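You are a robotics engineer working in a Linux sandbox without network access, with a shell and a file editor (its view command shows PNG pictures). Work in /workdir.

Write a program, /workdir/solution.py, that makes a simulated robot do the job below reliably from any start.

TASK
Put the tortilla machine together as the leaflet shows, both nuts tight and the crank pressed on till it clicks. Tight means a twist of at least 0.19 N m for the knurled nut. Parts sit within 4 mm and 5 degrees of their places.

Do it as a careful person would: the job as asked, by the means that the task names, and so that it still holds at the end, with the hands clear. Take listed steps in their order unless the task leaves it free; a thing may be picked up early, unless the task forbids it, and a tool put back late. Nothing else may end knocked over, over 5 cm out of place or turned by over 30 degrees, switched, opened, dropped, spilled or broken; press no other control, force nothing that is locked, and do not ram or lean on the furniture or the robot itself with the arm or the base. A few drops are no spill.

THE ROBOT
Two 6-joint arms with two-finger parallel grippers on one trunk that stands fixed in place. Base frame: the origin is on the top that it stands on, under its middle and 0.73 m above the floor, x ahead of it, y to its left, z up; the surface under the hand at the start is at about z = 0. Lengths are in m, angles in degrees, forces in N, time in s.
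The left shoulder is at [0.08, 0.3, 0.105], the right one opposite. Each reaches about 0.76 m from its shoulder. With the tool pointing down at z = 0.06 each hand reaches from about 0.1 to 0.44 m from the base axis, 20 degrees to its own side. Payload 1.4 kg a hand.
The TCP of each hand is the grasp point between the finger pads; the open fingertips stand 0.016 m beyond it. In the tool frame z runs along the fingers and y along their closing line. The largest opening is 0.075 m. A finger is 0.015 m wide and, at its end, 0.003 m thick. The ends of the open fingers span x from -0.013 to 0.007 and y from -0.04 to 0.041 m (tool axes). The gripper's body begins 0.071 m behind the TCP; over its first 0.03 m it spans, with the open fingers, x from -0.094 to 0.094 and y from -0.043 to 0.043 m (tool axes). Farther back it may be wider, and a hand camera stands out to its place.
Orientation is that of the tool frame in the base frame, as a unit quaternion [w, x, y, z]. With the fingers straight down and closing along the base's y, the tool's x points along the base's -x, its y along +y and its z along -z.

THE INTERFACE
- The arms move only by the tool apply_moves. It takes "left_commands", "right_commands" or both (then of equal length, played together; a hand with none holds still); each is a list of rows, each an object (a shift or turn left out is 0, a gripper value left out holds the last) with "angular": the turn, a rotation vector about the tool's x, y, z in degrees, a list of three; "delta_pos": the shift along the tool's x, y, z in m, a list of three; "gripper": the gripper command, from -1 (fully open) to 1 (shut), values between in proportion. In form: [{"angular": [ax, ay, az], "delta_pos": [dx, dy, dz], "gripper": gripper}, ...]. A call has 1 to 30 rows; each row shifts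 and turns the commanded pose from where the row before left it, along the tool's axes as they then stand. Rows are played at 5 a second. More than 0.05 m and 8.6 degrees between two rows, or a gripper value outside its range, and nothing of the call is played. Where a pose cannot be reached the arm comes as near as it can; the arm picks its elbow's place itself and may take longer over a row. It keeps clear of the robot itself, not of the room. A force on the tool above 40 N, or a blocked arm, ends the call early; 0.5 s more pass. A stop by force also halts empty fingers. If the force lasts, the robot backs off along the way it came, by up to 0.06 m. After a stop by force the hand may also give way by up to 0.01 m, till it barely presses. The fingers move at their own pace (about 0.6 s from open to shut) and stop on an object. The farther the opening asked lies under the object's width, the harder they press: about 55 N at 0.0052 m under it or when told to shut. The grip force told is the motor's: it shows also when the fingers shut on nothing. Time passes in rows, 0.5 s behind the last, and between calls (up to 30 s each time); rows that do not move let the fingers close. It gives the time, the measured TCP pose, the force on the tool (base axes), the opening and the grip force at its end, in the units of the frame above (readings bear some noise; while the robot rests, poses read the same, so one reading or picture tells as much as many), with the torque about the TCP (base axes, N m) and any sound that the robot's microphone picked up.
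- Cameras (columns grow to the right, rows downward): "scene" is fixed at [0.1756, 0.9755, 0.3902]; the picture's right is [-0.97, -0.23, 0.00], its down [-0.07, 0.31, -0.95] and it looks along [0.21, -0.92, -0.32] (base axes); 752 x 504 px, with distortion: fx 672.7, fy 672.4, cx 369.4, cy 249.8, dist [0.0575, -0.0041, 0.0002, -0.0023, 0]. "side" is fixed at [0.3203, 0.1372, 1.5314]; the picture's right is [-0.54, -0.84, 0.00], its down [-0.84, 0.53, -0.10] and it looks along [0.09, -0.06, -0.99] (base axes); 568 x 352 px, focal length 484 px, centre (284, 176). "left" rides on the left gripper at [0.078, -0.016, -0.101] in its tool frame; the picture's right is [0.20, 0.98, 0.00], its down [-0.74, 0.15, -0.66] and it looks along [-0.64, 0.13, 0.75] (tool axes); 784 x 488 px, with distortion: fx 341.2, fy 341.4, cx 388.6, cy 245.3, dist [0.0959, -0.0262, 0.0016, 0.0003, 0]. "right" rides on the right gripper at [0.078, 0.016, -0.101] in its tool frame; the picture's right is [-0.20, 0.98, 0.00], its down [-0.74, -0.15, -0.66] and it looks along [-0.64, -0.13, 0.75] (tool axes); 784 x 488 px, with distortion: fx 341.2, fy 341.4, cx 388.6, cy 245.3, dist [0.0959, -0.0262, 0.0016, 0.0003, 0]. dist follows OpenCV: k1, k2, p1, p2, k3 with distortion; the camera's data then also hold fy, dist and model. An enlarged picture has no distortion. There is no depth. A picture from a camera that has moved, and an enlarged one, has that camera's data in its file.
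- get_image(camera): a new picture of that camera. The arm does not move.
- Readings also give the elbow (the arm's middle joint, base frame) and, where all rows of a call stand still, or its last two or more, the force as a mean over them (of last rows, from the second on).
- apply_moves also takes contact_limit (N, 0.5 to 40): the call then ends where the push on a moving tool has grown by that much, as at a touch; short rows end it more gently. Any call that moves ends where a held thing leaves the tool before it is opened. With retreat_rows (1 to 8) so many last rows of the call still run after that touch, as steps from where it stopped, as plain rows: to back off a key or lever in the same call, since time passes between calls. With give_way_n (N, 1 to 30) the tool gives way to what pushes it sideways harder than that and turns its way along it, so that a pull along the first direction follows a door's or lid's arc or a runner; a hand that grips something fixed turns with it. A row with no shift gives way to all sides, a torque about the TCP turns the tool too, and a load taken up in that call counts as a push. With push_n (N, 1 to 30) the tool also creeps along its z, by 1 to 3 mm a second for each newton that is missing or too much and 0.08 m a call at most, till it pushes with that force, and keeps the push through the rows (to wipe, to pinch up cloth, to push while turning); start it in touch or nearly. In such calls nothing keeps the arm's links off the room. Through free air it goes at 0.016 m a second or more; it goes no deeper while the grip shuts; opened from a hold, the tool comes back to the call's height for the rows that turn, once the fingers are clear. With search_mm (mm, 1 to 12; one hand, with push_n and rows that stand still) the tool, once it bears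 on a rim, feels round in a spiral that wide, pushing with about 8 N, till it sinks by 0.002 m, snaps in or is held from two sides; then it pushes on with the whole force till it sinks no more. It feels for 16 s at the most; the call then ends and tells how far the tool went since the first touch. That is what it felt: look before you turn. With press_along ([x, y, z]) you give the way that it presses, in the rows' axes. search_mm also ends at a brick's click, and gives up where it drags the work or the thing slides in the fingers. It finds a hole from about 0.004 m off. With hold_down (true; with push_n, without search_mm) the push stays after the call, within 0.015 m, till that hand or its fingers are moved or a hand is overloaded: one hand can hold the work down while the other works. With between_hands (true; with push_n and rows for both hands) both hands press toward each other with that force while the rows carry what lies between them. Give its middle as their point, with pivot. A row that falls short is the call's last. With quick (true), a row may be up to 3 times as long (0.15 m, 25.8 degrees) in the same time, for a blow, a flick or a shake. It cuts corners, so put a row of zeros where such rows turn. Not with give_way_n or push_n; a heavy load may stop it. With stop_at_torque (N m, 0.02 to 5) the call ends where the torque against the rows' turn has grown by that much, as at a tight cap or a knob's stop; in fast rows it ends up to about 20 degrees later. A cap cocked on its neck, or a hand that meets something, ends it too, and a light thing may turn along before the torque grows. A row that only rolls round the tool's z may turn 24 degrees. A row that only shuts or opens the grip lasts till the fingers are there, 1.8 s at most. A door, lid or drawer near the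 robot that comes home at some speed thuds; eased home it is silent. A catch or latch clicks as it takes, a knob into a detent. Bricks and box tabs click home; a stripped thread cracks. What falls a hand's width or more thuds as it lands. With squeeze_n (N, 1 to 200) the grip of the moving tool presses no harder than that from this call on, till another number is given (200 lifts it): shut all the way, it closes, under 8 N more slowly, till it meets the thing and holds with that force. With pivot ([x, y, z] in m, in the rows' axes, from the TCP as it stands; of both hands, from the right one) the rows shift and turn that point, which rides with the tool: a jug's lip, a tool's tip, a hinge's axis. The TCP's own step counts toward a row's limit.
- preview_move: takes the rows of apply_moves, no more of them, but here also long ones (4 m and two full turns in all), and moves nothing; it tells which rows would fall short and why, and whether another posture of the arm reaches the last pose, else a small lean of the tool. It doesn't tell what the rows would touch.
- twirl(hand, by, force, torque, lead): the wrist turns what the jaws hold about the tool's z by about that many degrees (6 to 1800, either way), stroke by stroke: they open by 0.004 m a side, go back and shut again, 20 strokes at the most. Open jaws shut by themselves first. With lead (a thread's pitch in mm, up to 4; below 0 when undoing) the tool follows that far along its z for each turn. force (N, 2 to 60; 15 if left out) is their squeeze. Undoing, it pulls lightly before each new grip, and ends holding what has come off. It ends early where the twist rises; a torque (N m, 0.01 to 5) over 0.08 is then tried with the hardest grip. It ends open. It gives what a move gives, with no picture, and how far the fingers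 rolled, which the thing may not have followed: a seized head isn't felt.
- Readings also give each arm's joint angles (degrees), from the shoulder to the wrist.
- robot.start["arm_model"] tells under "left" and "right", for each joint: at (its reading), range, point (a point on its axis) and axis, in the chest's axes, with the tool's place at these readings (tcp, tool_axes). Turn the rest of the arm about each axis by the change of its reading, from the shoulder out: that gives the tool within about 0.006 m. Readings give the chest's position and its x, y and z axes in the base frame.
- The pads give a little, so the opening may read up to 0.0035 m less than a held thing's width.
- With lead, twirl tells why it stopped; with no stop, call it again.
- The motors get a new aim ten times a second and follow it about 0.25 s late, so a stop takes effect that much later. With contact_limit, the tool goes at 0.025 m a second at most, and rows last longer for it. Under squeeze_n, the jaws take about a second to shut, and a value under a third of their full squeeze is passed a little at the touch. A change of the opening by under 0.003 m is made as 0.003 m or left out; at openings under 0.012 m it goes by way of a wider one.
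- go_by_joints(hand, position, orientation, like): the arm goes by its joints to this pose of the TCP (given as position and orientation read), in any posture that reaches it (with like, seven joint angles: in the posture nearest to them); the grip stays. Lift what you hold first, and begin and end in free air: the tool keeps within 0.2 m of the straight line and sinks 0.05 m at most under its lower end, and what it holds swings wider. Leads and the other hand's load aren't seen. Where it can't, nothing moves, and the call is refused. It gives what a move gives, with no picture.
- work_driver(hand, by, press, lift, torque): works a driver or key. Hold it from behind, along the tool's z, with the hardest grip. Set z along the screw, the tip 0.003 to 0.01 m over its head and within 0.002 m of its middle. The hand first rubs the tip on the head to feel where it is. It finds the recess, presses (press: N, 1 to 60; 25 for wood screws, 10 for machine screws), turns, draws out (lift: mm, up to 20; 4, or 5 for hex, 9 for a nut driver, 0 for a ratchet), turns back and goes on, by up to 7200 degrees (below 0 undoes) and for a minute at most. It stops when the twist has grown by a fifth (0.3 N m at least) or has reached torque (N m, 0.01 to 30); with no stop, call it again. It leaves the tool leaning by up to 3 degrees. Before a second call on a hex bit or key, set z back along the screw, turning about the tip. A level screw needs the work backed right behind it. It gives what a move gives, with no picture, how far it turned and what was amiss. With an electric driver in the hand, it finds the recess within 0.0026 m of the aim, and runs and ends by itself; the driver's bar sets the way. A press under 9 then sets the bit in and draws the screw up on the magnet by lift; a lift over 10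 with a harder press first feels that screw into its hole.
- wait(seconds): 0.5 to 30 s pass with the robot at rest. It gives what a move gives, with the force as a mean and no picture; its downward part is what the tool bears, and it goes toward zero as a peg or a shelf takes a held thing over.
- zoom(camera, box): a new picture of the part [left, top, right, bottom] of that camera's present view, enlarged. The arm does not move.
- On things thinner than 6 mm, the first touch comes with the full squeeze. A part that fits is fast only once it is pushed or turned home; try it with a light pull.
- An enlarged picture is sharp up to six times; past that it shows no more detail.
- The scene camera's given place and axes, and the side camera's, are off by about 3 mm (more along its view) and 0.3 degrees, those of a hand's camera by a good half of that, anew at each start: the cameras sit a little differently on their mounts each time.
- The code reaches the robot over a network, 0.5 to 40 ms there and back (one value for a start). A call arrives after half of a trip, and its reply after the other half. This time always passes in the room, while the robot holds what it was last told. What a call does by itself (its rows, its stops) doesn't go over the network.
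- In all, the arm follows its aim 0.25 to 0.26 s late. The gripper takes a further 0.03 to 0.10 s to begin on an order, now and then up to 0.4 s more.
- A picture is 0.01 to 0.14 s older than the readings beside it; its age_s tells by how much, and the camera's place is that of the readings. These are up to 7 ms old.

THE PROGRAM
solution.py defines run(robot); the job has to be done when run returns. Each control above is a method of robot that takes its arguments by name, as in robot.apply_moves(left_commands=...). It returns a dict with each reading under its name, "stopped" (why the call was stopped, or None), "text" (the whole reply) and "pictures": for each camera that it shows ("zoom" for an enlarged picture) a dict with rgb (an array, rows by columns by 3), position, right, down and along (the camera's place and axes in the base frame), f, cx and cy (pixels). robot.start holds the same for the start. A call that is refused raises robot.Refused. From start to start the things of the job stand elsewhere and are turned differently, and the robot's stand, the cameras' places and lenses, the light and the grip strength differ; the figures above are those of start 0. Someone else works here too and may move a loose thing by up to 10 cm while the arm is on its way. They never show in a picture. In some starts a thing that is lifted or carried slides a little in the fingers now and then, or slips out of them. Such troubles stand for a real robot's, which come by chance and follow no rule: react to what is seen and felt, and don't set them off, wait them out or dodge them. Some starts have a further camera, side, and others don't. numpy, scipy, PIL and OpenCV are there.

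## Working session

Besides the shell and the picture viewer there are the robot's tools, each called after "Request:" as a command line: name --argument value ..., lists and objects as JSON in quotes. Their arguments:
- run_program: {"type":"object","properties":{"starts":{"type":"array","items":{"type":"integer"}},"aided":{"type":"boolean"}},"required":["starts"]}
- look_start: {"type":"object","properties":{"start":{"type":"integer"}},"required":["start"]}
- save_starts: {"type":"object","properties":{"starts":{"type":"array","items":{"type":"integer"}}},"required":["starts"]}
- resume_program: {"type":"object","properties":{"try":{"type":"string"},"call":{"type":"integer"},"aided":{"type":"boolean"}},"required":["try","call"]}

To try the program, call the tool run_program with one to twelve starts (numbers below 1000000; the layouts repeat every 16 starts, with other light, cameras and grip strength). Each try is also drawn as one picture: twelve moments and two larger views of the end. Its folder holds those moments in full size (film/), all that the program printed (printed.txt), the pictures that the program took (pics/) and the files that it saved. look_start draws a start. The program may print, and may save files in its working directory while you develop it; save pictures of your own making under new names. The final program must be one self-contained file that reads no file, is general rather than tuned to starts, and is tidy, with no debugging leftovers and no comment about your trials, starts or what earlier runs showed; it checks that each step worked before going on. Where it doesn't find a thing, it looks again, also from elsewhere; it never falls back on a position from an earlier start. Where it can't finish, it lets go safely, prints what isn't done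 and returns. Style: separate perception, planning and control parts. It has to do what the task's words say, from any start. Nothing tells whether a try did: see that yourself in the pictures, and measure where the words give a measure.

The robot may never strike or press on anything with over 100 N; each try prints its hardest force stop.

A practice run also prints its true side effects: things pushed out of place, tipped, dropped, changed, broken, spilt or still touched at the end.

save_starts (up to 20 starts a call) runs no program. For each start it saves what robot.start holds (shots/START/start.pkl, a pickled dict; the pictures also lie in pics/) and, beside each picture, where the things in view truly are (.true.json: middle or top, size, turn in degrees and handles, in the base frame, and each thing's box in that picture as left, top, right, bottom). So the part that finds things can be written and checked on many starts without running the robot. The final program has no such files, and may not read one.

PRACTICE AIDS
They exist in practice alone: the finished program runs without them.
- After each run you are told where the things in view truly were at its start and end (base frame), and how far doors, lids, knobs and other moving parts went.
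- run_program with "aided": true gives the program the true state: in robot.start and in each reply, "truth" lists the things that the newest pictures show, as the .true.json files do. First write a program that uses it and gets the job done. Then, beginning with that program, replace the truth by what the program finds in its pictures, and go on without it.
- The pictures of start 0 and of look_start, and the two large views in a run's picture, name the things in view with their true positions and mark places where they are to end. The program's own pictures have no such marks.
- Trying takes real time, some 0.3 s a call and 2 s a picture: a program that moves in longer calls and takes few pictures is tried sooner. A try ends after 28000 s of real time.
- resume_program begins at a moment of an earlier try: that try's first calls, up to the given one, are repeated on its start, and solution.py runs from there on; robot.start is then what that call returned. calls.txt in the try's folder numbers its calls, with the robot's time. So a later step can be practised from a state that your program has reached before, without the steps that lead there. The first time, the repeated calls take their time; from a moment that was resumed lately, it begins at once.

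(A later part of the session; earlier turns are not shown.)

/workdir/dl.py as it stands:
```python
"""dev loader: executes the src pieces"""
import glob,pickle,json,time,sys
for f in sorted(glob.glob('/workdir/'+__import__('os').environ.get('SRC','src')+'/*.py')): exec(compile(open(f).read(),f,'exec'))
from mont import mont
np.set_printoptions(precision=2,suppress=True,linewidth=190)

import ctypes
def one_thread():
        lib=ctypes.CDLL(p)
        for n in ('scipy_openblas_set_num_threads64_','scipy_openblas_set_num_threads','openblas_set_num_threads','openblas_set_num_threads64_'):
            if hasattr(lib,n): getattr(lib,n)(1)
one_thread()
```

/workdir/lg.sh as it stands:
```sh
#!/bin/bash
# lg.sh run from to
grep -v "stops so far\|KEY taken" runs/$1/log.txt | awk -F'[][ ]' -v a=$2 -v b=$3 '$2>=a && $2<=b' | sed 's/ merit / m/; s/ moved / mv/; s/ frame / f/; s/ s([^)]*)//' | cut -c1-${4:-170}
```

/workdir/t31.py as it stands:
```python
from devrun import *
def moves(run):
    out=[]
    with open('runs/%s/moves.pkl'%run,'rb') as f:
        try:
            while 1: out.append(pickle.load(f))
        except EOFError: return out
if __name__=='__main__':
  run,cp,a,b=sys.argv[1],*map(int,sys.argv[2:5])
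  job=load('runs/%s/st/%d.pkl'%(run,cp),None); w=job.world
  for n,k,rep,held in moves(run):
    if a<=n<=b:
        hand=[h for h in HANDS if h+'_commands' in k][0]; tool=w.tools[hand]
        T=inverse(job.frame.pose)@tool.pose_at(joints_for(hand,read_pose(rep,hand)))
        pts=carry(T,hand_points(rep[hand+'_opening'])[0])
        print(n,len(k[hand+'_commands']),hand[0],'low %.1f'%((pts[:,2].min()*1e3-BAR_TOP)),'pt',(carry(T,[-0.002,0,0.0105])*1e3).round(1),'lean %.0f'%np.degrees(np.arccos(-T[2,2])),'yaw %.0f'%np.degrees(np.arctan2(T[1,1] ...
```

```bash
cd /workdir && cat src/g_plan.py | sed -n 1,330p
```

```text
# =============================================================================
# Planning: clearance and paths
# =============================================================================

JOINT_LEVERS = np.array([5.5, 5.5, 5.5, 4.5, 4.0, 4.0]) * MM
AMPLE = 12 * MM
CAMERA = np.array([78, 0, -101]) * MM
LOOKOUTS = np.array([np.r_[yaw, reach, swing, roll] for yaw, reach, swing, roll in itertools.product(
    range(-20, 61, 10), ((-19, 110, 85), (-8, 92, 83), (8, 81, 84), (-2, 95, 68)), (75, 90, 105), range(-60, 61, 30))], float)


def stride(a, b):
    """About how far the hand travels between two sets of joint angles."""
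    return np.linalg.norm((a - b) * JOINT_LEVERS, axis=-1)


def skin(shape, edge_count, spot_count):
    return np.vstack([points[::max(1, len(points) // count)]
                      for points, count in ((shape.points, edge_count), (shape.spots, spot_count))])


FINGERS = skin(Shape(gripper_shape(0.02).solids[1:4]), 130, 50) + [0, 0.01, 0]
CARRIAGE = skin(Shape([box((-94, 10), (-23, 0), (-71, -49))]), 36, 1)
HAND_BODY = Shape([box((-94, 10), (-43, 43), (-78, -49)), box((-95, -15), (-29, 29), (-166, -78)),
                   box((72, 98), (-31, 31), (-124, -95)), box((-15, 72), (-14, 14), (-135, -108))])
PALM = skin(HAND_BODY, 260, 160)
WRIST_PARTS = skin(Shape([box((-30, 74), (-35, 35), (-35, 38)), turned(2, [(-30, 30), (96, 30)], centre=(74, 0))]), 70, 110)
FOREARM_END = skin(Shape([box((150, 245), (-32, 32), (28, 92))]), 30, 20)

TRUNK = Shape([turned(2, [(0, 60), (50, 60), (108, 44)], sides=12),
               tapered([((-22, 22), (-22, 22), 108), ((-190, -146), (-22, 22), 450)])], spacing=0.1)
ARM_FOOT = Shape([turned(2, [(0, 62), (160, 62)], sides=12)], spacing=0.1)
RACK_ROOM = [Shape([Solid((solid.corners[:, None] / MM + 10 * np.vstack([np.eye(3), -np.eye(3)])).reshape(-1, 3))], spacing=0.1)
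             for solid in RACK.shape.solids if solid.corners[:, 0].min() < -0.25]


def hand_points(opening):
    """Points on the gripper in the tool's axes, and the extra room that each is given."""
    jaw = np.vstack([FINGERS, CARRIAGE]) - [0, opening / 2, 0]
    margins = np.r_[np.zeros(len(FINGERS)), np.full(len(CARRIAGE), 3 * MM)]
    return np.vstack([jaw, jaw * [1, -1, 1], PALM]), np.r_[margins, margins, np.full(len(PALM), 3 * MM)]


def overreach(points):
    """How far points stand out toward the back of the table, where the leaflet leans."""
    return np.max(points[:, 0] - 0.51 - 0.3 * points[:, 2])


class Space:
    """Tells how much room a hand, and what it holds, has among the known things."""

    def __init__(self, world, hand, load=None, without=(), alone=False):
        self.tool = world.tools[hand]
        self.load = np.zeros((0, 3)) if load is None else carry(load.place, skin(load.kind.shape, 300, 100))
        things = [(thing.kind.shape, thing.pose) for thing in world.things if thing is not load and thing not in without]
        things += [(TRUNK, np.eye(4))] + [(ARM_FOOT, shift(*arm_base(name)[:2])) for name in HANDS]
        things += [(shape, world.rack) for shape in RACK_ROOM if world.rack is not None]
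        self.things = [(shape, inverse(place), carry(place, shape.centre)) for shape, place in things]
        if not alone:
            self.add_hand(world.tools[other_hand(hand)].pose, world.tools[other_hand(hand)].opening)

    def add_hand(self, place, opening):
        self.things += [(shape, inverse(place), carry(place, shape.centre))
                        for shape in (gripper_at(round(opening / MM)), HAND_BODY)]

    def points(self, q, opening):
        frames = arm_frames(self.tool.hand, self.tool.true_joints(q))
        points, margins = hand_points(opening)
        points = np.vstack([carry(frames[-1] @ self.tool.place, np.vstack([points, self.load])),
                            carry(frames[2], WRIST_PARTS), carry(frames[1], FOREARM_END)]) + self.tool.offset
        return points, np.r_[margins, np.zeros(len(self.load)), np.full(len(WRIST_PARTS) + len(FOREARM_END), 3 * MM)]

    def room(self, q, opening, enough=-1.0):
        """The least clearance, up to AMPLE; the search ends once it is under enough."""
        points, margins = self.points(q, opening)
        least = min(AMPLE, np.min(points[:, 2] - margins))
        low, high = points.min(axis=0), points.max(axis=0)
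        for shape, back, middle in self.things:
            if least < enough:
                break
            if np.linalg.norm(middle - np.clip(middle, low, high)) < shape.radius + AMPLE:
                local = carry(back, points)
                near = np.all(np.abs(local - shape.centre) < shape.half_size + least + 5 * MM, axis=1)
                if near.any():
                    least = min(least, np.min(-shape.depth(local[near]) - margins[near]))
        return least

    def overreach(self, q):
        return overreach(self.points(q, 0.04)[0])

    def roomy(self, q):
        """Whether the hand, with its fingers shut, is well clear of everything."""
        return self.overreach(q) < 0 and self.room(q, 0.0, AMPLE) >= AMPLE

    def waypoints(self, start, goal):
        """Postures above the ends, and then at random ever wider about the way."""
        ends = self.tool.pose_at(start), self.tool.pose_at(goal)
        yield from self.tool.joints_at(np.array([shift(z=rise) @ end for rise in (0.04, 0.09) for end in ends]))
        for size in np.linspace(0.4, 2.5, 500):
            share = np.clip(DICE.uniform(-0.3, 1.3), 0, 1)
            yield start + share * (goal - start) + size * DICE.normal((0, -9, -3, -3, 0, 0), (9, 10, 12, 12, 7, 14))

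    def path(self, start, goal, opening):
        """Joint angles to pass through from start to goal: two trees grow from the ends until they meet."""
        ends = [(q, self.room(q, opening) - MM) for q in (start, goal)]
        farthest = max(self.overreach(start), self.overreach(goal), 0) + 12 * MM

        def free(q):
            need = min(AMPLE - MM, *(room + 0.2 * stride(q, end) for end, room in ends))
            return self.room(q, opening, need) >= need and self.overreach(q) < farthest

        def steps(a, b):
            return np.linspace(a, b, 2 + int(stride(a, b) / (7 * MM)))[1:]

        def grow(tree, target):
            route = min(tree, key=lambda route: stride(route[-1], target))
            way = steps(route[-1], target)
            reached = len(list(itertools.takewhile(free, way)))
            if reached == len(way) or reached > 2:
                tree.append(route + [target if reached == len(way) else way[reached * 3 // 4]])
            return reached == len(way)

        def shortened(route):
            points = [q for a, b in zip(route, route[1:]) for q in np.linspace(a, b, 3, False)] + route[-1:]
            kept = [0]
            while kept[-1] < len(points) - 1:
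                kept.append(next((k for k in range(len(points) - 1, kept[-1] + 1, -1)
                                  if all(map(free, DICE.permutation(steps(points[kept[-1]], points[k]))))), kept[-1] + 1))
            return [points[k] for k in kept]

        trees = [[start]], [[goal]]
        if all(map(free, DICE.permutation(steps(start, goal)))):
            return [goal]
        for count, target in enumerate(self.waypoints(start, goal)):
            near, far = trees[count % 2], trees[1 - count % 2]
            size = len(near)
            if slack(target) > 3:
                grow(near, target)
            if len(near) > size and grow(far, near[-1][-1]):
                return shortened(shortened(trees[1][-1] + trees[0][-1][-2::-1])[::-1])[1:]
        raise Trouble(f"no free way for the {self.tool.hand} hand")


def blindness(world, hand, q, point):
    """How poorly a point is seen from those joint angles."""
    ray = carry(inverse(world.tools[hand].pose_at(q) @ world.cameras[hand].place), point)
    return np.linalg.norm(ray) + 0.4 * np.linalg.norm(unit(ray) - unit([0, -0.3, 1]))


def viewpoints(world, point):
    """Hands and joint angles from which a point on the table is seen, the best first and each well apart from the others."""
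    eyes = []
    for hand, q in sorted(itertools.product(HANDS, LOOKOUTS),
                          key=lambda view: blindness(world, *view, point * [1, 1, 0]) + DICE.uniform(0, 0.03)):
        eye = carry(world.tools[hand].pose_at(q), CAMERA)
        if all(np.linalg.norm(eye - other) > 0.08 for other in eyes) and Space(world, hand, alone=True).roomy(q):
            eyes.append(eye)
            yield hand, q


def visibility(world, hand, q, thing):
    """How much of a thing's edges a hand's camera would see from those joint angles, and how large."""
    tools = {name: tool.pose_at(q if name == hand else tool.q) for name, tool in world.tools.items()}
    camera = tools[hand] @ world.cameras[hand].place
    points = carry(thing.pose, skin(thing.kind.shape, 80, 1))
    rays = carry(inverse(camera), points)
    shown = np.all(np.abs(rays[:, :2]) < rays[:, 2:] * [0.95, 0.6], axis=1)
    covers = [(gripper_at(0 if name == hand else 30), place) for name, place in tools.items()]
    for shape, place in covers + [(other.kind.shape, other.pose) for other in world.things if other is not thing]:
        back = inverse(place)
        shown[shown] = ~shape.hides(carry(back, camera[:3, 3]), carry(back, points[shown]))
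    return np.sum(1 / np.linalg.norm(rays[shown], axis=1))


def choose_lookout(world, hand, thing):
    """Joint angles from which an idle hand sees a thing well and keeps to its side of the other arm, or None."""
    side, busy, space = side_of(hand), world.tools[other_hand(hand)], Space(world, hand)
    border = np.max(side * Space(world, busy.hand, world.load(busy.hand)).points(busy.q, busy.opening)[0][:, 1])
    scores = [visibility(world, hand, q, thing) for q in LOOKOUTS]
    for score, q in sorted(zip(scores, LOOKOUTS), key=first, reverse=True):
        if score > 0 and np.min(side * space.points(q, 0.0)[0][:, 1]) > border + 25 * MM and space.roomy(q):
            return q
    return None


# =============================================================================
# Planning: grips
# =============================================================================

class Grip:
    """The tool's pose in a part's axes, and the part's width there."""

    def __init__(self, place, width, cost):
        self.place, self.width, self.cost = place, width, cost


def pinches(point, across, width, depth, cost=0.0):
    """Grips from all sides on a point (mm), closing along a direction, the tips that far past the point."""
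    across = unit(across)
    aside = unit(np.cross(across, EY if abs(across[1]) < 0.9 else EX))
    for sign, angle in itertools.product(SIDES, range(0, 360, 10)):
        axes = np.c_[aside, sign * across, np.cross(aside, sign * across)]
        yield Grip(pose(np.array(point) * MM, axes) @ turn(y=angle) @ at(2, 0, depth - 15.5), width * MM, cost)


def round_pinches(point, axis, width, depth, cost=0.0):
    for angle in range(0, 180, 12):
        yield from pinches(point, turn(*angle * np.eye(3)[axis])[:3, 0], width, depth, cost)


def past_the_end(grips, x):
    """Grips near one end of a plate; dearer are those whose camera does not look past that end and down along it."""
    for grip in grips:
        camera = carry(grip.place, CAMERA) / MM
        grip.cost += 0 if camera[0] * np.sign(x) > 95 and camera[2] > 150 else 6
        yield grip


def clear_of_part(kind, grip, opening, room):
    points, margins = hand_points(opening)
    points = carry(grip.place, points)
    near = np.all(np.abs(points - kind.shape.centre) < kind.shape.half_size + 4 * MM, axis=1)
    return np.min(-kind.shape.depth(points[near]) - margins[near], initial=1) > room


def usable(kind, sets):
    grips = itertools.chain(*sets.get("roller" if kind in (WHITE, BLUE) else kind.name, list)())
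    return [grip for grip in grips if clear_of_part(kind, grip, grip.width + 4 * MM, 0.8 * MM)]


@functools.lru_cache(maxsize=None)
def grips_of(kind):
    """The grips in which a part can be built in."""
    return usable(kind, {
        "roller": lambda: [round_pinches((0, 5, 0), 1, 46, 11), round_pinches((0, 5, 0), 1, 46, 6, 0.6)],
        "bearing bar": lambda: [pinches((x, 0, 22.8), EY, 18, depth, abs(x) / 20 + (8 - depth) / 5)
                                for x in (0, -14, 14, -36, 36) for depth in (8, 5)],
        "nut": lambda: [round_pinches((0, 0, 10), 2, 24.8, 5)],
        "gear guard": lambda: [past_the_end(pinches((x, -4, 96.8), EY, 12, depth, (11 - depth) / 8), x)
                               for x in (-36, 36) for depth in (11, 7)],
        "hopper": lambda: [pinches((0, side * 49.55, 44), EY, 3, 9, 0.3) for side in SIDES]
        + [pinches((side * 35.4, y, 44), EX, 3, 9, abs(y) / 30) for side in SIDES for y in (0, -18, 18)],
        "lid": lambda: [round_pinches((0, 0, 29.5), 2, 25.4, 8)],
        "slide": lambda: [pinches((-59, 0, 21), EY, 38.4, 7), pinches((-59, 0, 22), EX, 5.8, 9)],
        "crank": lambda: [pinches((x, -22.8, 0), EY, 4.8, 5.5, (x - 21.5) / 5) for x in (21.5, 24)],
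    })


@functools.lru_cache(maxsize=None)
def lifting_grips_of(kind):
    """The grips in which a part that has fallen over, or lies hemmed in, can at least be lifted."""
    return grips_of(kind) + usable(kind, {
        "roller": lambda: [pinches(carry(turn(y=angle), (0, 81.75, 16)), EY, 7.5, 7) for angle in range(0, 360, 30)],
        "bearing bar": lambda: [pinches((side * 23.5, 0, 8), across, width, 4)
                                for side in SIDES for across, width in ((EX, 9.9), (EY, 11.3))]
        + [pinches((side * 41, 0, 22.8), EZ, 7.8, 5) for side in SIDES],
        "nut": lambda: [round_pinches((0, 0, 10), 2, 24.8, 2.5)],
        "gear guard": lambda: [pinches((x, -6, 96.85), EZ, 3.5, depth, (3 - depth) / 2) for x in (-25, 0, 25) for depth in (3, 1.5, 0)]
        + [pinches((x, 0, z), EY, 4, 7) for x in (-47, 0, 47) for z in (6, 45, 85)],
        "hopper": lambda: [pinches((side * 40, y, 9.5), EX, 10, 1, abs(y) / 30) for side in SIDES for y in (-56, 56)],
        "lid": lambda: [pinches((0, 0, 4), EX, 66, 3)]
        + [pinches(point, EZ, 12, 9) for side in SIDES for point in ((side * 28, 0, 6), (0, side * 42, 6))],
        "crank": lambda: [round_pinches((52.2, -52, 0), 1, 20, 4)],
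    })


def pokes(kind, point, direction):
    """Poses of the shut fingers, in a part's axes, whose tips push on a point (mm)."""
    aside = unit(np.cross(direction, EZ if abs(direction[2]) < 0.9 else EX))
    straight = pose(rotation=np.c_[aside, np.cross(direction, aside), direction])
    tips, grips = hand_points(0.0)[0], []
    for slant, bearing, roll in itertools.product((20, 35, 47, 58, 68), range(0, 360, 20), range(0, 360, 30)):
        place = straight @ turn(z=bearing) @ turn(y=slant) @ turn(z=roll - bearing)
        points = carry(place, tips)
        foremost = points[(points @ direction > np.max(points[tips[:, 2] > 0] @ direction) - MM) & (tips[:, 2] > 0)]
        grip = Grip(pose(np.array(point) * MM - foremost.mean(axis=0)) @ place, 0.0, (slant / 45) ** 2)
        if clear_of_part(kind, grip, 0.0, -1.2 * MM):
            grips.append(grip)
    return grips


class Seat:
    """Where a part goes in the machine's axes, and how it gets there.

    It comes in against way_out, halts for a look at each of the stops, and is let go within the early range.
    The variants are the poses that count as the same, each with its cost. The seat lies where
    the parts in the bearing seats have come to lie; a part is driven on from it to its home.
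    """

    def __init__(self, name, kind, place, stops, way_out=EZ, early=(0, 0), variants=None, home=(0, 0, 0), bearers=(),
                 play=2.0, aim=1.0, snaps=False):
        self.name, self.kind, self.place, self.bearers, self.snaps = name, kind, place, bearers, snaps
        self.play, self.aim = play * MM, aim * MM
        self.stops, self.way_out, self.early = np.array(stops) * MM, np.array(way_out, float), np.array(early) * MM
        self.variants = variants or [(same, 0.0) for same in kind.same]
        self.home, self.part, self.done, self.tries = at(*home) @ place, None, False, 0

    def lie(self):
        """The pose of the part that is in this seat; of those that look the same, the one most like its home."""
        return nearest_twin(self.kind, self.part.place, self.home)

    def offset(self):
        """The level shift and turn by which the bearing parts together lie off their homes."""
        if not self.bearers or not all(seat.part for seat in self.bearers):
            return np.eye(4)
        return level_fit(np.vstack([carry(seat.home, seat.kind.shape.corners) for seat in self.bearers]),
                         np.vstack([carry(seat.lie(), seat.kind.shape.corners) for seat in self.bearers]))

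    def pose(self, frame, variant, height=0.0):
        return frame.pose @ self.offset() @ pose(self.way_out * height) @ self.place @ variant

    def only(self, place, like, way_out):
        """A seat at that place, for the part that is already here, turned the way it is."""
        return Seat(self.name, self.kind, place, (10,), way_out, variants=[(inverse(place) @ like, 0.0)], bearers=self.bearers)


def leaned(tool, poses, pivots, most):
    """The poses, tipped outward about a point, or each about its own, by as little as brings them into reach."""
    pivots, out = np.broadcast_to(pivots, (len(poses), 3)), poses.copy()
    axis = unit(np.cross(pivots.mean(axis=0) - arm_base(tool.hand), EZ))
    for angle in np.linspace(most, 0, 5):
        tipped = turn(*angle * axis) @ poses
        tipped[:, :3, 3] += pivots - carry(turn(*angle * axis), pivots)
        good = slack(tool.joints_at(tipped)) > 3
        out[good] = tipped[good]
    return out
```

```bash
cd /workdir && sed -n 330,600p src/g_plan.py; cat src/h_control.py
```

```text
def posture_costs(tool, poses):
    """Joint angles for tool poses, and a cost for nearness to the joints' limits and for leaning."""
    q = tool.joints_at(poses)
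    margin = slack(q)
    lean = np.degrees(np.arccos(np.clip(-poses[..., 2, 2], -1, 1)))
    camera_height = (poses @ [0.097, 0, -0.095, 1])[..., 2]
    cost = (lean / 45) ** 2 + 2 * ramp(margin, 14, 2) ** 2 + 2 * ramp(q[..., 2], 45, 15) ** 2
    return q, np.where((margin > 2) & (camera_height > 12 * MM) & (lean < 85), cost, np.inf)


def flatness(poses):
    """A cost for tool poses from which the camera looks straight down, and so shows heights and tilts poorly."""
    return 1.5 * ramp(np.degrees(np.arccos(np.clip(poses[..., 2, :3] @ unit(CAMERA), -1, 1))), 28, 10)


def crowding(room, least=0.7 * MM):
    return np.inf if room < least else 3 * ramp(room, 7 * MM, 0) ** 2 + 3 * ramp(room, 2.5 * MM, 0)


class Grasp:
    """A hand and a grip with which a part can be taken and brought to a seat."""

    NEAR, BACK, LIFT, SPARE = 16 * MM, 45 * MM, 28 * MM, 14 * MM

    def __init__(self, hand, grip, variant, release, cost, meeting=None):
        self.hand, self.grip, self.variant, self.release, self.cost = hand, grip, variant, release, cost
        self.meeting, self.failures = meeting, 0

    @property
    def opening(self):
        return self.grip.width and self.grip.width + self.SPARE

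    def held_at(self, opening):
        """Whether fingers that are told to shut, and stand that far apart, still hold the part."""
        return opening > max(self.grip.width - 5 * MM, 0.3 * self.grip.width)

    def poses(self, tool, thing):
        return taking_poses(tool, thing.pose, self.grip.place[None], thing.held)[0]

    def in_part_axes(self, cov):
        """A covariance given about the tool's axes, in those of the part held."""
        return adjoint(self.grip.place) @ cov @ adjoint(self.grip.place).T


def taking_poses(tool, part, places, in_the_air):
    """For each grip, the tool's poses on the part, near it, back from it for a look, and with the part lifted."""
    points, origin, lift = (part @ places)[:, :3, 3], part[:3, 3], 0.0 if in_the_air else Grasp.LIFT
    tools = leaned(tool, part @ places, points, 6)
    return np.stack([tools, leaned(tool, tools @ shift(z=-Grasp.NEAR), origin, 4),
                     leaned(tool, tools @ shift(z=-Grasp.BACK), points, 16),
                     leaned(tool, shift(z=lift) @ tools, origin + lift * EZ, 8)], axis=1)


def taking_postures(tool, thing, grips, shunned):
    """For each grip, the joint angles of its taking poses, and a cost that does not yet count the room."""
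    places = np.array([grip.place for grip in grips])
    poses = taking_poses(tool, thing.pose, places, thing.held)
    joints, costs = posture_costs(tool, poses)
    askew = np.degrees(np.linalg.norm((poses[:, 0] - thing.pose @ places)[:, :3, 1], axis=1))
    own = [grip.cost + 3 * ((tool.hand, grip) in shunned) for grip in grips]
    return joints, own + 0.8 * askew + np.maximum(costs[:, 0], 0.5 * costs.max(axis=1))


def seating_postures(tool, frame, seat, grips, costs):
    """The grips (by number) and variants in which a hand reaches a seat, each with its cost added to the one given."""
    places, some = np.array([grip.place for grip in grips]), np.flatnonzero(np.isfinite(costs))
    for variant, extra in seat.variants:
        goals = np.array([seat.pose(frame, variant, height) for height in (0, seat.stops[0])]) @ places[some, None]
        totals = costs[some] + extra + posture_costs(tool, goals)[1].max(axis=1) + flatness(goals[:, 0])
        yield from ((total, tool.hand, k, variant) for total, k in zip(totals, some) if np.isfinite(total))


def taking_cost(space, grip, joints):
    cost = 0.0
    for q in joints:
        cost = max(cost, crowding(space.room(q, grip.width and grip.width + Grasp.SPARE, 0)))
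        if cost == np.inf:
            return cost
    return cost + ramp(max(space.overreach(q) for q in joints[[0, 3]]), 0, 0.1) * 6


def leaving_cost(space, seat, grip, tool):
    """The cost of letting go at the seat, and how far short of it that has to be."""
    best, hover = (np.inf, 0.0), space.tool.joints_at(pose(seat.way_out * seat.stops[0]) @ tool)
    if space.room(hover, grip.width, 3 * MM) < 3 * MM:
        return best
    for release in np.arange(seat.early[0], seat.early[1] + 0.1 * MM, 1.5 * MM):
        there = pose(seat.way_out * release) @ tool
        poses = np.array([there, pose(seat.way_out * 8 * MM) @ there, there @ shift(z=-10 * MM), there @ shift(z=-25 * MM)])
        cost = 0.0
        for q in space.tool.joints_at(poses):
            cost = max(cost, crowding(space.room(q, grip.width + 4 * MM, 0)) if slack(q) > 0 else np.inf)
            if cost == np.inf:
                break
        best = min(best, (cost + (release - seat.early[0]) / (4 * MM), release))
        if cost < 0.4:
            break
    return best


def choose_grasp(world, thing, seat, grips=None, shunned=()):
    """The cheapest way to take a thing where it lies and bring it to a seat, or None."""
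    grips, frame = grips or grips_of(thing.kind), world.all(FRAME)[0]
    options, spaces, taking = [], {}, {}
    for hand, tool in world.tools.items():
        if thing.parent is not tool:
            spaces[hand] = Space(world, hand, without=[thing], alone=not thing.held)
            taking[hand], costs = taking_postures(tool, thing, grips, shunned)
            options += seating_postures(tool, frame, seat, grips, costs)
    best, taken, tests = Grasp(None, None, None, 0.0, np.inf), {}, 0
    for total, hand, k, variant in sorted(options, key=first):
        if total > best.cost or tests > (500 if best.hand else 2500):
            break
        if (hand, k) not in taken:
            taken[hand, k] = taking_cost(spaces[hand], grips[k], taking[hand][k])
            tests += 1
        total += taken[hand, k]
        if total < best.cost:
            extra, release = leaving_cost(Space(world, hand, without=[thing], alone=True), seat, grips[k],
                                          seat.pose(frame, variant) @ grips[k].place)
            tests += 1
            if total + extra < best.cost:
                best = Grasp(hand, grips[k], variant, release, total + extra)
    return best if best.hand else None


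def passable(options, more_cost, count=40):
    """A mixed handful of the cheaper options, as pairs of cost and grip number, that a further cost leaves possible."""
    options = sorted(options, key=lambda option: option[0] + DICE.uniform(0, 3))[:300]
    totals = ((cost + more_cost(*rest), rest[0]) for cost, _, *rest in options)
    return list(itertools.islice((total for total in totals if np.isfinite(total[0])), count))


def holding_costs(tool, meetings, grip):
    """The cost of each of a part's poses in the air for a hand that comes from its own side to hold it there."""
    poses = (meetings @ grip.place)[:, None] @ np.array([np.eye(4), shift(z=-Grasp.BACK)])
    return np.where(side_of(tool.hand) * poses[:, 0, 1, 2] < -0.2, posture_costs(tool, poses)[1].max(axis=1), np.inf)


def meeting_cost(world, thing, meeting, grips):
    """How crowded it is when both hands, each in its grip, hold a thing at that pose or draw back from it."""
    cost = 0.0
    for hand, tool in world.tools.items():
        space, other = Space(world, hand, without=[thing], alone=True), grips[other_hand(hand)]
        space.add_hand(meeting @ other.place, other.width + 6 * MM)
        cost += taking_cost(space, grips[hand], tool.joints_at(taking_poses(tool, meeting, grips[hand].place[None], True)[0]))
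    return cost


def choose_relay(world, thing, seat, grips, shunned):
    """A grasp that lifts a thing, with a meeting pose in the air from which the other hand can bring it to a seat, or None."""
    frame, finals, options = world.all(FRAME)[0], grips_of(thing.kind), []
    meetings = np.array([pose(DICE.uniform((0.22, -0.08, 0.22), (0.34, 0.08, 0.28)), axes) @ pose(-thing.kind.shape.centre)
                         for axes in Rotation.from_quat(DICE.normal(size=(1200, 4))).as_matrix()])
    for hand in HANDS:
        giver, taker = world.tools[hand], world.tools[other_hand(hand)]
        here, there = (Space(world, tool.hand, without=[thing], alone=True) for tool in (giver, taker))
        joints, costs = taking_postures(giver, thing, grips, shunned)
        lifts = passable([(costs[k], hand, k) for k in np.flatnonzero(np.isfinite(costs))],
                         lambda k: taking_cost(here, grips[k], joints[k]))
        puts = lifts and passable(seating_postures(taker, frame, seat, finals, np.array([grip.cost for grip in finals])),
                                  lambda k, way: leaving_cost(there, seat, finals[k], seat.pose(frame, way) @ finals[k].place)[0])
        gives = [(cost + holding_costs(giver, meetings, grips[k]), grips[k]) for cost, k in lifts]
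        takes = [(cost + holding_costs(taker, meetings, finals[k]), finals[k]) for cost, k in puts]
        options += [(np.min(give + take), hand, meetings[np.argmin(give + take)], {hand: lift, taker.hand: final})
                    for (give, lift), (take, final) in itertools.product(gives, takes)]
    best = Grasp(None, None, None, 0.0, np.inf)
    for total, hand, meeting, pair in sorted(options, key=first)[:900]:
        if total < best.cost:
            total += meeting_cost(world, thing, meeting, pair)
        if total < best.cost:
            best = Grasp(hand, pair[hand], np.eye(4), 0.0, total, meeting)
    return best if best.hand else None


def choose_put(world, thing, seat, grasp):
    """The cheapest way to leave a thing that is already held at a seat, or None."""
    frame, tool, hold = world.all(FRAME)[0], world.tools[grasp.hand], inverse(thing.place)
    space, options = Space(world, grasp.hand, without=[thing], alone=True), []
    for variant, extra in seat.variants:
        goals = np.array([seat.pose(frame, variant, height) for height in (0, seat.stops[0])]) @ hold
        cost = extra + posture_costs(tool, goals)[1].max()
        if np.isfinite(cost):
            extra, release = leaving_cost(space, seat, grasp.grip, goals[0])
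            options.append(Grasp(grasp.hand, grasp.grip, variant, release, cost + extra))
    return min((option for option in options if np.isfinite(option.cost)), key=lambda option: option.cost, default=None)


def widest_arc(space, nut, grip):
    """The turns of a nut's pose (degrees, clockwise) over the widest arc that a hand can follow in that grip."""
    angles = np.arange(180, -180, -6)
    joints = space.tool.joints_at(np.array([nut @ turn(z=angle) @ grip.place for angle in angles]))
    good = np.array([slack(q) > 5 and space.room(q, grip.width + 6 * MM, 0) > 0.5 * MM for q in joints])
    runs = [list(run) for fine, run in itertools.groupby(range(2 * len(angles)), lambda k: good[k % len(angles)]) if fine]
    return 180 - 6 * np.array(max(runs, key=len, default=[])[:29])


def choose_stroke(world, nut):
    """The hand, the grip and the arc for turning a nut that stands on its stud."""
    options = []
    for hand, lean in itertools.product(HANDS, (14, 22, 30)):
        grip = Grip(at(z=12.3) @ turn(y=180 - lean) @ at(2.8, 0, -10.5), 24.8 * MM, lean / 3)
        arc = widest_arc(Space(world, hand, without=[nut], alone=True), upright(nut.pose, nut.pose[2, 3]), grip)
        options.append((grip.cost - 6 * len(arc), hand, grip, arc))
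    return min(options, key=first)[1:]


def lay_by(world, thing, stand=None, rest=0):
    """A seat where a part can be set down: its empty stand, or the bare table, best as it will lie in the machine."""
    frame, kind, spots = world.all(FRAME)[0], thing.kind, []
    if stand is not None and stand.parent is None:
        return Seat(stand.kind.name, kind, inverse(frame.pose) @ stand.pose, (42, 29), early=(4.5, 6), play=4)
    others = [(other.kind.shape, inverse(other.pose)) for other in world.things if other is not thing]
    for x, y in itertools.product(np.arange(0.15, 0.47, 0.03), np.arange(-0.2, 0.21, 0.05)):
        for yaw in range(-180, 180, 30):
            place = shift(x, y) @ turn(z=yaw) @ kind.rests[rest]
            points = carry(place, skin(kind.shape, 40, 20)) * [1, 1, 0] + [0, 0, 4 * MM]
            if all(shape.depth(carry(back, points)).max() < -18 * MM for shape, back in others):
                askew = min(gap(turn(z=yaw), same)[1] for same in kind.same) if kind is not NUT else 0
                spots.append((inverse(frame.pose) @ place, askew / 20 + 8 * abs(x - 0.18)))
    return Seat("free spot", kind, np.eye(4), (30, 16), early=(0, 12), variants=sorted(spots, key=lambda spot: spot[1])[:90],
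                play=16, aim=10)


def spins(axis, angles, cost):
    return [(turn(*angle * np.eye(3)[axis]), cost(angle)) for angle in angles]


def leaflet():
    """The seats in the leaflet's order; nuts, slide and crank are first set down short of their homes."""
    rolled = spins(1, range(-180, 180, 15), lambda angle: min(abs(angle) / 6, 5))
    turned_nut = spins(2, range(0, 360, 15), lambda angle: 0.0)
    swung = spins(1, range(-30, 211, 15), lambda angle: abs(angle - 90) / 90)
    white = Seat("white roller", WHITE, at(SLOT_X, 0, AXLE_Z), (58, 31), variants=rolled)
    blue = Seat("blue roller", BLUE, at(-SLOT_X, 0, AXLE_Z), (58, 31), early=(0, 7.5), variants=rolled)
    bars = [Seat("bearing bar", BAR, at(0, side * WALL_Y, WALL_TOP - 18.9), (34, 22.5), early=(0, 4.5))
            for side in SIDES]
    nuts = [Seat("nut", NUT, at(0, side * WALL_Y, BAR_TOP + 6.4), (17, 7), variants=turned_nut, home=-6.4 * EZ)
            for side in SIDES]
    guard = Seat("gear guard", GUARD, at(0, 95, 11.8), (52, 41.5), early=(12, 18), play=3)
    hopper = Seat("hopper", HOPPER, at(0, 0, BAR_TOP - 8), (26, 11.5), bearers=bars)
    lid = Seat("lid", LID, at(0, 0, BAR_TOP + 36.2), (22, 11), bearers=[hopper])
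    slide = Seat("slide", SLIDE, at(-50, 0, 11.8), (80, 68), way_out=(-1, 0, 0.12), early=(0, 12),
                 home=46.2 * EX, play=3.5)
    crank = Seat("crank", CRANK, at(SLOT_X, -88, AXLE_Z), (30, 17), way_out=-EY, variants=swung, home=2 * EY,
                 bearers=[white], play=3.5, aim=0.6, snaps=True)
    return [white, blue, *bars, *nuts, guard, hopper, lid, slide, crank]


# =============================================================================
# Control: moving the hands and taking pictures
# =============================================================================

class Trouble(Exception):
    """A step went wrong; it may be tried again."""


class Hands:
    """Sends rows to the robot and keeps the world up to date with its readings."""

    FRICTION = np.array([0.25, 0.28, 0.18, 0.22, 0.28, 0.28])
    DITHER, FULL_OPENING = 0.5, 0.075

    def __init__(self, robot, world):
        self.robot, self.world, self.reply, self.clicks = robot, world, robot.start, 0
        self.aim = {hand: read_pose(robot.start, hand) for hand in HANDS}
        self.wish = {hand: world.tools[hand].q for hand in HANDS}
        self.lead = {hand: np.zeros(6) for hand in HANDS}
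        self.burden = {hand: (np.zeros(3), np.zeros(3)) for hand in HANDS}

    def call(self, control, **arguments):
        try:
            self.reply = getattr(self.robot, control)(**arguments)
        except self.robot.Refused as refusal:
            raise Trouble(f"the robot refused a move ({refusal})") from refusal
        self.world.follow_reply(self.reply)
        self.clicks += any(sound in str(self.reply.get("heard")) for sound in ("snap", "click"))
        return self.reply

    def bear(self, hand, point=np.zeros(3), force=np.zeros(3)):
        """From the next rows on, the soft joints brace themselves against a force on a point of the tool."""
        self.burden[hand] = point, force

    def command(self, hand):
        """The pose to be commanded so that the arm comes to the joint angles wished."""
        q = self.wish[hand]
        return forward(hand, q + self.lead[hand] - yielding(hand, q, *self.burden[hand]))

    def resume_from_reading(self, hand, share):
        """Shifts the belief about the commanded pose toward where the arm has come to rest."""
        self.wish[hand] = self.world.tools[hand].q
        self.aim[hand] = blend(self.aim[hand], self.command(hand), share)

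    def rows(self, hand, joints, lead=True, quick=False):
        """Rows through those joint angles, each joint led by as much as its friction holds it back."""
        if slack(np.array(joints)).min() < -2:
            raise Trouble("a pose is out of reach")
        rows = []
        for q in joints:
            self.lead[hand] = lead * np.clip(self.lead[hand] + 2 * (q - self.wish[hand]), -self.FRICTION, self.FRICTION)
            self.wish[hand] = q
            start, goal = self.aim[hand], self.command(hand)
            length, angle = gap(start, goal)
            for share in np.linspace(0, 1, 2 + int(max(length / 0.045, angle / (24 if quick else 8))))[1:]:
                step = to_twist(inverse(self.aim[hand]) @ blend(start, goal, share))
                self.aim[hand] = self.aim[hand] @ from_twist(step)
                rows.append({"delta_pos": step[:3].tolist(), "angular": np.degrees(step[3:]).tolist()})
        return rows

    def finger_row(self, opening):
        return {"gripper": float(np.clip(1 - 2 * opening / self.FULL_OPENING, -1, 1))}

    def send(self, hand, rows, **options):
        """Plays rows; tells whether the torque stop that was asked for ended them."""
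        for first in range(0, len(rows), 30):
            stopped = self.call("apply_moves", **{hand + "_commands": rows[first:first + 30]}, **options)["stopped"]
            if stopped:
                self.lead[hand], self.wish[hand] = np.zeros(6), self.world.tools[hand].q
                self.aim[hand] = forward(hand, self.wish[hand])
                if "stop_at_torque" in options and "torque" in str(stopped):
                    return True
                raise Trouble(f"the {hand} hand was stopped ({stopped})")
        return False

    def play(self, hand, joints, opening=None, pressing=False, lead=True):
        """Moves through joint angles; unless it presses on something, an error that is left is made up for later."""
        rows = self.rows(hand, joints, lead)
        if opening is not None:
            rows[0].update(self.finger_row(opening))
        self.send(hand, rows)
        if not pressing:
            astray = gap(forward(hand, self.wish[hand]), forward(hand, self.world.tools[hand].q))[0]
            self.resume_from_reading(hand, 0.4 if astray < 2 * MM else 0.9)

    def travel(self, hand, path, opening=None, pace=34 * MM):
        """Follows a path of joint angles, starting and ending gently."""
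        joints = []
        for a, b in zip([self.wish[hand], *path], path):
            count = int(stride(a, b) / pace) + 3
            shares = np.cumsum(np.minimum(np.minimum(np.arange(count) + 1, count - np.arange(count)), 3))
            joints += [a + share / shares[-1] * (b - a) for share in shares]
        self.play(hand, joints, opening)

    def glide(self, hand, goal, pace=8 * MM, **options):
        """Moves the tool along a straight line to a true pose."""
        tool = self.world.tools[hand]
        start = tool.pose_at(self.wish[hand])
        length, angle = gap(start, goal)
        shares = np.linspace(0, 1, 2 + int(max(length, angle * 2 * MM) / pace))[1:]
        self.play(hand, tool.joints_at(np.array([blend(start, goal, share) for share in shares])), **options)

    def settle(self, hand, goal, within=0.5 * MM, tries=3):
        """Brings the tool to a true pose exactly; a fading dither frees the joints of their friction."""
        tool = self.world.tools[hand]
        if gap(tool.pose, goal)[0] > 5 * MM:
            self.glide(hand, goal)
        for _ in range(tries):
            length, angle = gap(tool.pose, goal)
            if length < within and angle < 0.4:
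                break
            dither = self.DITHER * np.linspace(1, 0, 7) * (-1) ** np.arange(7)
            self.play(hand, tool.joints_at(goal) + dither[:, None] * [1, 1, -1, 1, 1, 1], lead=False)

    def relax(self, hand):
        """Takes back the part of the command that only presses."""
        self.play(hand, [self.world.tools[hand].q] * 2, lead=False)

    def set_fingers(self, hand, opening):
        """Opens or shuts the fingers and returns the opening that they come to."""
        with contextlib.suppress(Trouble):
            self.send(hand, [self.finger_row(opening), {}])
        return self.reply[hand + "_opening"]

    def picture(self, hand):
        picture = self.robot.get_image(camera=hand)["pictures"][hand]
        self.world.follow_picture(hand, picture)
        return picture
```

```bash
cd /workdir && ./lg.sh 032_start4814 64 106 200 | cut -c1-170 | head -50; cat replay.py; sed -n 1,200p devrun.py | head -150
```

```text
[64 131s] CHAOS drop bearing bar (203.8 124.3 42.9|47.2 173.4 1.3)
[65 132s]  fingers r 46.3 -> 46.1 F 0.0
[66 133s]  fingers r 46.3 -> 46.1 F 0.1
[67 134s] == checkpoint toppled cpu 80 mem 326
[67 134s] search [203. 124.  42.] ['bearing bar']
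[74 153s] searched; missing []
[78 170s]  look r bearing bar m0.72  mv(-0.9 0.3 -0.8|-0.6 0.9 0.7) at (-115.2 193.3 -7.5|-3.5 -3.2 148.0) -
[80 172s]  look r bearing bar m0.71  mv(-0.5 0.1 -0.5|-0.3 0.6 0.1) at (-114.8 193.0 -8.0|-4.5 -3.4 148.1) -
[80 172s] approach bearing bar right c0.3 rel0.0 w18.0 (-3.3 0.0 29.8|0.0 170.0 0.0) 
[84 179s]  fingers r 0.0 -> 16.9 F 57.9
[86 181s]  look r bearing bar m0.65  mv(-1.0 1.0 -3.0|0.9 -1.2 0.7) at (-117.2 192.9 11.1|-2.0 -2.5 149.1) -
[89 190s]  look r bearing bar m0.64  mv(-1.2 -1.2 -0.7|-1.7 0.3 0.2) at (-0.5 -71.4 121.6|-1.9 1.2 0.3) fram 0.69/2341
[94 197s]  look r bearing bar m0.66  mv(0.2 -1.6 -0.0|-1.0 0.3 -0.1) at (0.3 -70.4 108.2|-0.9 0.2 -0.2) fram 0.71/2122
[96 199s]  look r bearing bar m0.65  mv(-0.1 0.1 -0.3|-0.5 -0.1 -0.1) at (-0.3 -68.2 108.6|-0.3 -0.0 -0.0) fram 0.72/2123
[101 204s]  lower 22.5->-1.0: 1.0 [0. 1. 1.]
[103 205s]  look r bearing bar m0.71  mv(0.2 -0.7 0.2|-0.5 -0.2 0.0) at (1.4 -69.3 87.4|-0.2 -0.4 0.1) fram 0.72/1977
[106 208s]  look r bearing bar m0.71  mv(0.4 0.1 -0.0|-0.9 -0.2 -0.2) at (1.8 -69.3 86.1|-1.1 -0.7 -0.0) fram 0.70/2103
[106 208s] DONE bearing bar (1.8 -69.3 86.1|-1.1 -0.7 -0.0)
[106 208s]    TRUE [('bar', [326, -136, 119], 90.0, 180), ('bar', [440, 88, 22], -90.0, 0)]
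[106 208s] == checkpoint after cpu 89 mem 326
[106 208s] approach: no grasp
"""offline replay of a dev run from a checkpoint: the code gets the recorded replies and pictures"""
from t31 import *
import glob,tempfile
def pictures(run):
    calls=[l.split() for l in open('/workdir/runs/%s/calls.txt'%run)]; ns=[int(c[0]) for c in calls if c[3]=='get_image']
    fs=sorted((f for f in glob.glob('/workdir/runs/%s/pics/*.png'%run) if not os.path.basename(f).startswith('000')),key=lambda f:int(os.path.basename(f).split('_')[0]))
    return dict(zip(ns[-len(fs):],fs))
def picture(f):
    p=json.load(open(f[:-3]+'json')); p['rgb']=cv2.imread(f)[...,::-1].copy(); return p
class End(BaseException): pass
class Fake:
    class Refused(Exception): pass
    def __init__(s,run,n,end):
        s.mv={m[0]:m[2] for m in moves(run)}; s.pics=pictures(run); s.n=n; s.end=end; s.start=None; s.last=s.mv[max(k for k in s.mv if k<=n)]
    def apply_moves(s,**k):
        if s.n+1 in s.mv: s.n+=1; s.last=s.mv[s.n]
        else: s.last=dict(s.last,stopped=None)
        CUR['r'].n=s.n; return s.last
    def get_image(s,camera):
        s.n=min(k for k in s.pics if k>s.n and camera in s.pics[k]); CUR['r'].n=s.n
        if s.n>s.end: raise End
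        return {'pictures':{camera:picture(s.pics[s.n])}}
def replay(run,cp,end,what=None):
    fake=Fake(run,cp,end); os.makedirs('/workdir/runs/rp',exist_ok=True); os.chdir('/workdir/runs/rp')
    for f in ('log.txt','moves.pkl'):
        if os.path.exists(f): os.remove(f)
    job=begin(fake,(run,cp))
    try:
        if what: what(job)
        else: job.assemble()
    except End: pass
    os.chdir('/workdir'); return job
if __name__=='__main__': replay(sys.argv[1],int(sys.argv[2]),int(sys.argv[3]))
"""dev harness: logging, overlays, checkpoints"""
import os,io,traceback
from devtools import *
import dl
KINDS={('K',n):k for n,k in vars(dl).items() if isinstance(k,Kind)}
class Pk(pickle.Pickler):
    def persistent_id(s,o):
        if isinstance(o,Kind): return [n for n,k in KINDS.items() if k is o][0] if o in KINDS.values() else ('S',o.name)
        if isinstance(o,Proxy): return ('R','')
class Un(pickle.Unpickler):
    def persistent_load(s,p):
        p=tuple(p)
        return s.robot if p[0]=='R' else KINDS[p] if p[0]=='K' else [k for k in STORED.values() if k.name==p[1]][0]
class Proxy:
    def __init__(s,r): s.r=r; s.n=0; s.start=r.start; s.Refused=r.Refused; s.t=0; s.truth=None
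    def __getattr__(s,name):
        f=getattr(s.r,name)
        def g(**k):
            s.n+=1; rep=f(**k); s.t=rep.get('t',s.t)
            if name=='apply_moves':
                with open('moves.pkl','ab') as fh: pickle.dump((s.n,k,{a:b for a,b in rep.items() if a not in('pictures','truth')},[t.kind.name for t in CUR['job'].world.things if isinstance(t.parent,Tool)]),fh)
            if rep.get('truth') and name in('get_image',): s.truth=rep['truth']
            if any(w in rep.get('text','').lower() for w in('click','sound','thud','crack','hear')): log('SOUND',[l for l in rep['text'].split('\n') if any(w in l.lower() for w in('click','sound','thud','crack','hear'))])
            if s.t>CUR.get('limit',3000): raise SystemError('time limit')
            if rep.get('stopped'): log('STOP',name,rep['stopped'])
            for key in rep:
                if key not in SEEN and not key.startswith(('left_','right_','left j','right j')): log('KEY',key,rep[key])
            return rep
        return g
CUR={}; SEEN={'stops so far','taken','t','pictures','text','stopped','truth','chest position','chest axes'}
def log(*a):
    r=CUR.get('r'); line='[%d %.0fs] '%(r.n,r.t) if r else ''
    with open('log.txt','a') as f: print(line+' '.join(map(str,a)),file=f)
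def mm(T): t=to_twist(T); return '(%.1f %.1f %.1f|%.1f %.1f %.1f)'%(*t[:3]*1e3,*np.degrees(t[3:]))
def sig(C): d=np.sqrt(np.diag(C)); return 's(%.1f %.1f %.1f|%.1f %.1f %.1f)'%(*d[:3]*1e3,*np.degrees(d[3:]))
def wrap(cls,name,before=None,after=None):
    f=getattr(cls,name)
    def g(s,*a,**k):
        if before: before(s,*a,**k)
        out=f(s,*a,**k)
        if after: after(s,out,*a,**k)
        return out
    setattr(cls,name,g)
def after_track_all(s,out,hand,view,sought=None,slack=None):
    if 'r' not in CUR: return
    r=CUR['r']
    if r.n!=CUR.get('lastpic'):
        CUR['lastpic']=r.n; os.makedirs('ov',exist_ok=True); cv2.imwrite('ov/%04d.jpg'%r.n,world_overlay(s.world,hand,view),[1,88])
    if sought is not None:
        w=s.world; fr=w.all(FRAME)[0]
        log(' look',hand[0],sought.kind.name,'merit %.2f'%out.merit,'' if out.taken else 'NOT TAKEN','moved',mm(inverse(CUR['before'])@w.between(fr,sought)[0]),'at',mm(w.between(fr,sought)[0]),sig(w.doubt(fr,sought)),CUR.get('fm',''))
def before_track_all(s,hand,view,sought=None,slack=None):
    CUR['fm']=-1
    if sought is not None: CUR['before']=s.world.between(s.world.all(FRAME)[0],sought)[0]
def after_track(s,out,hand,view,thing,slack=None,loose=None):
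    CUR['last']=out
def after_anchor(s,out,*a): CUR['fm']='-' if out is None else '%s %.2f/%.0f'%(out.kind.name[:4],CUR['last'].merit,CUR['last'].length)
wrap(Sight,'anchor',None,after_anchor)
wrap(Sight,'track_all',before_track_all,after_track_all); wrap(Sight,'track',None,after_track)
wrap(Hands,'set_fingers',None,lambda s,out,hand,o,**k:log(' fingers',hand[0],'%.1f -> %.1f'%(o*1e3,out*1e3),'F',s.reply[hand+'_gripper_force']))
def force(s,hand): return np.round(s.hands.reply.get(hand+'_contact_force'),0)
wrap(Worker,'lower',None,lambda s,out,thing,seat,grasp,a,b:log(' lower %.1f->%.1f: %.1f'%(a*1e3,b*1e3,out*1e3),force(s,grasp.hand)))
wrap(Worker,'wiggle',None,lambda s,out,thing,seat,grasp,h:log(' wiggle',out))
def after_approach(s,g,thing,seat,grips=None,choose=None):
    if g is None: log('approach: no grasp'); return
    log('approach',seat.name,g.hand,'c%.1f rel%.1f w%.1f'%(g.cost,g.release*1e3,g.grip.width*1e3),mm(g.grip.place),'' if g.meeting is None else 'MEETING '+mm(g.meeting))
wrap(Worker,'approach',None,after_approach)
wrap(Job,'attempt',None,lambda s,out,seat:(log('DONE' if seat.done else 'FAILED',seat.name,mm(seat.part.place) if seat.part else ''),save(s,seat.name)))
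wrap(Worker,'sweep',lambda s,*a:log('sweep',[k.name for k in s.sight.missing()]),lambda s,out,*a:log('swept; missing',[k.name for k in s.sight.missing()]))
wrap(Worker,'search',lambda s,near,*a:log('search',np.round(near*1e3),[k.name for k in s.sight.missing()]),lambda s,out,near,*a:log('searched; missing',[k.name for k in s.sight.missing()]))
wrap(Worker,'press',None,lambda s,out,thing,seat,grasp:log(' pressed',mm(s.world.between(s.frame,thing)[0])))
wrap(Job,'screw_down',None,lambda s,out,seat,bar,**k:log('screwed',[mm(b.lie()) for b in s.seats[2:4]]))
_mf=dl.misfit
def _misfit(*a):
    out=_mf(*a); log(' misfit %.2f'%(out*1e3)); return out
dl.misfit=_misfit
wrap(Worker,'look_again',lambda s,t:log('look again',t.kind.name))
wrap(Job,'slacken',None,lambda s,out,seat:log('slackened'))
wrap(Job,'inspect',None,lambda s,out:[log(' final',seat.name,seat.done,mm(inverse(seat.home)@seat.lie())) for seat in s.seats])
def after_survey(job,out):
    s=int(os.getcwd().split('start')[-1].split('_')[0])%16
    fy=[t for t in truth_list(s) if 'frame' in t['name']][0]['centre'][1]; log('survey',compare(job.world,truth_list(s)),'rack',None if job.world.rack is None else ((job.world.rack[:2,3]-[0.819,fy-0.365])*1e3).round()); save(job,'survey')
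wrap(Worker,'survey',None,after_survey)
wrap(Job,'straighten',lambda s,seat,aside:log('straighten from',mm(seat.lie()),'to %.1f'%(aside*1e3)),lambda s,out,seat,aside:log('straightened',mm(seat.lie())))
wrap(Worker,'post_lookout',None,lambda s,out,hand,thing:log(' lookout',out,np.round(s.world.tools[hand].q)))
def after_send(s,out,hand,rows,**k):
    if k.get('quick'): log(' stroke',len(rows),s.reply[hand+'_contact_force'],s.reply[hand+'_wrist_torque'],'%.1f'%(s.reply[hand+'_opening']*1e3),'lag',mm(inverse(forward(hand,s.wish[hand]))@forward(hand,s.world.tools[hand].q)))
wrap(Hands,'send',None,after_send)
import builtins
dl.print=lambda *a:(log('PRINT',*a),builtins.print(*a))
def save(job,tag):
    r=CUR['r']; os.makedirs('st',exist_ok=True); rep=job.hands.reply; job.hands.reply={k:v for k,v in rep.items() if k!='pictures'}
    with open('st/%d.pkl'%r.n,'wb') as f: Pk(f).dump(job)
    import resource; log('== checkpoint',tag,'cpu %.0f'%time.process_time(),'mem %.0f'%(resource.getrusage(0).ru_maxrss/1e3))
def load(path,robot):
    with open(path,'rb') as f: u=Un(f); u.robot=robot; return u.load()
def begin(robot,resume=None):
    r=Proxy(robot); CUR['r']=r
    if resume:
        job=load('/workdir/runs/%s/st/%d.pkl'%resume,r); r.n=resume[1]
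        fresh=leaflet()
        for a,b in zip(fresh,job.seats): a.part=b.part; a.done=b.done; a.tries=getattr(b,'tries',0)
        job.seats=fresh; job.unseen=getattr(job,'unseen',None)
    else: job=Job(r)
    CUR['job']=job; return job
def guarded(f):
    def run(robot):
        try: f(robot)
        except Exception: log(traceback.format_exc())
    return run
def true(*names):
    log('   TRUE',[(t['name'].split()[-1],np.round(np.array(t['centre'])*1e3).astype(int).tolist(),t.get('yaw'),t.get('tilt')) for t in CUR['r'].truth or [] if any(n in t['name'] for n in names)])
```

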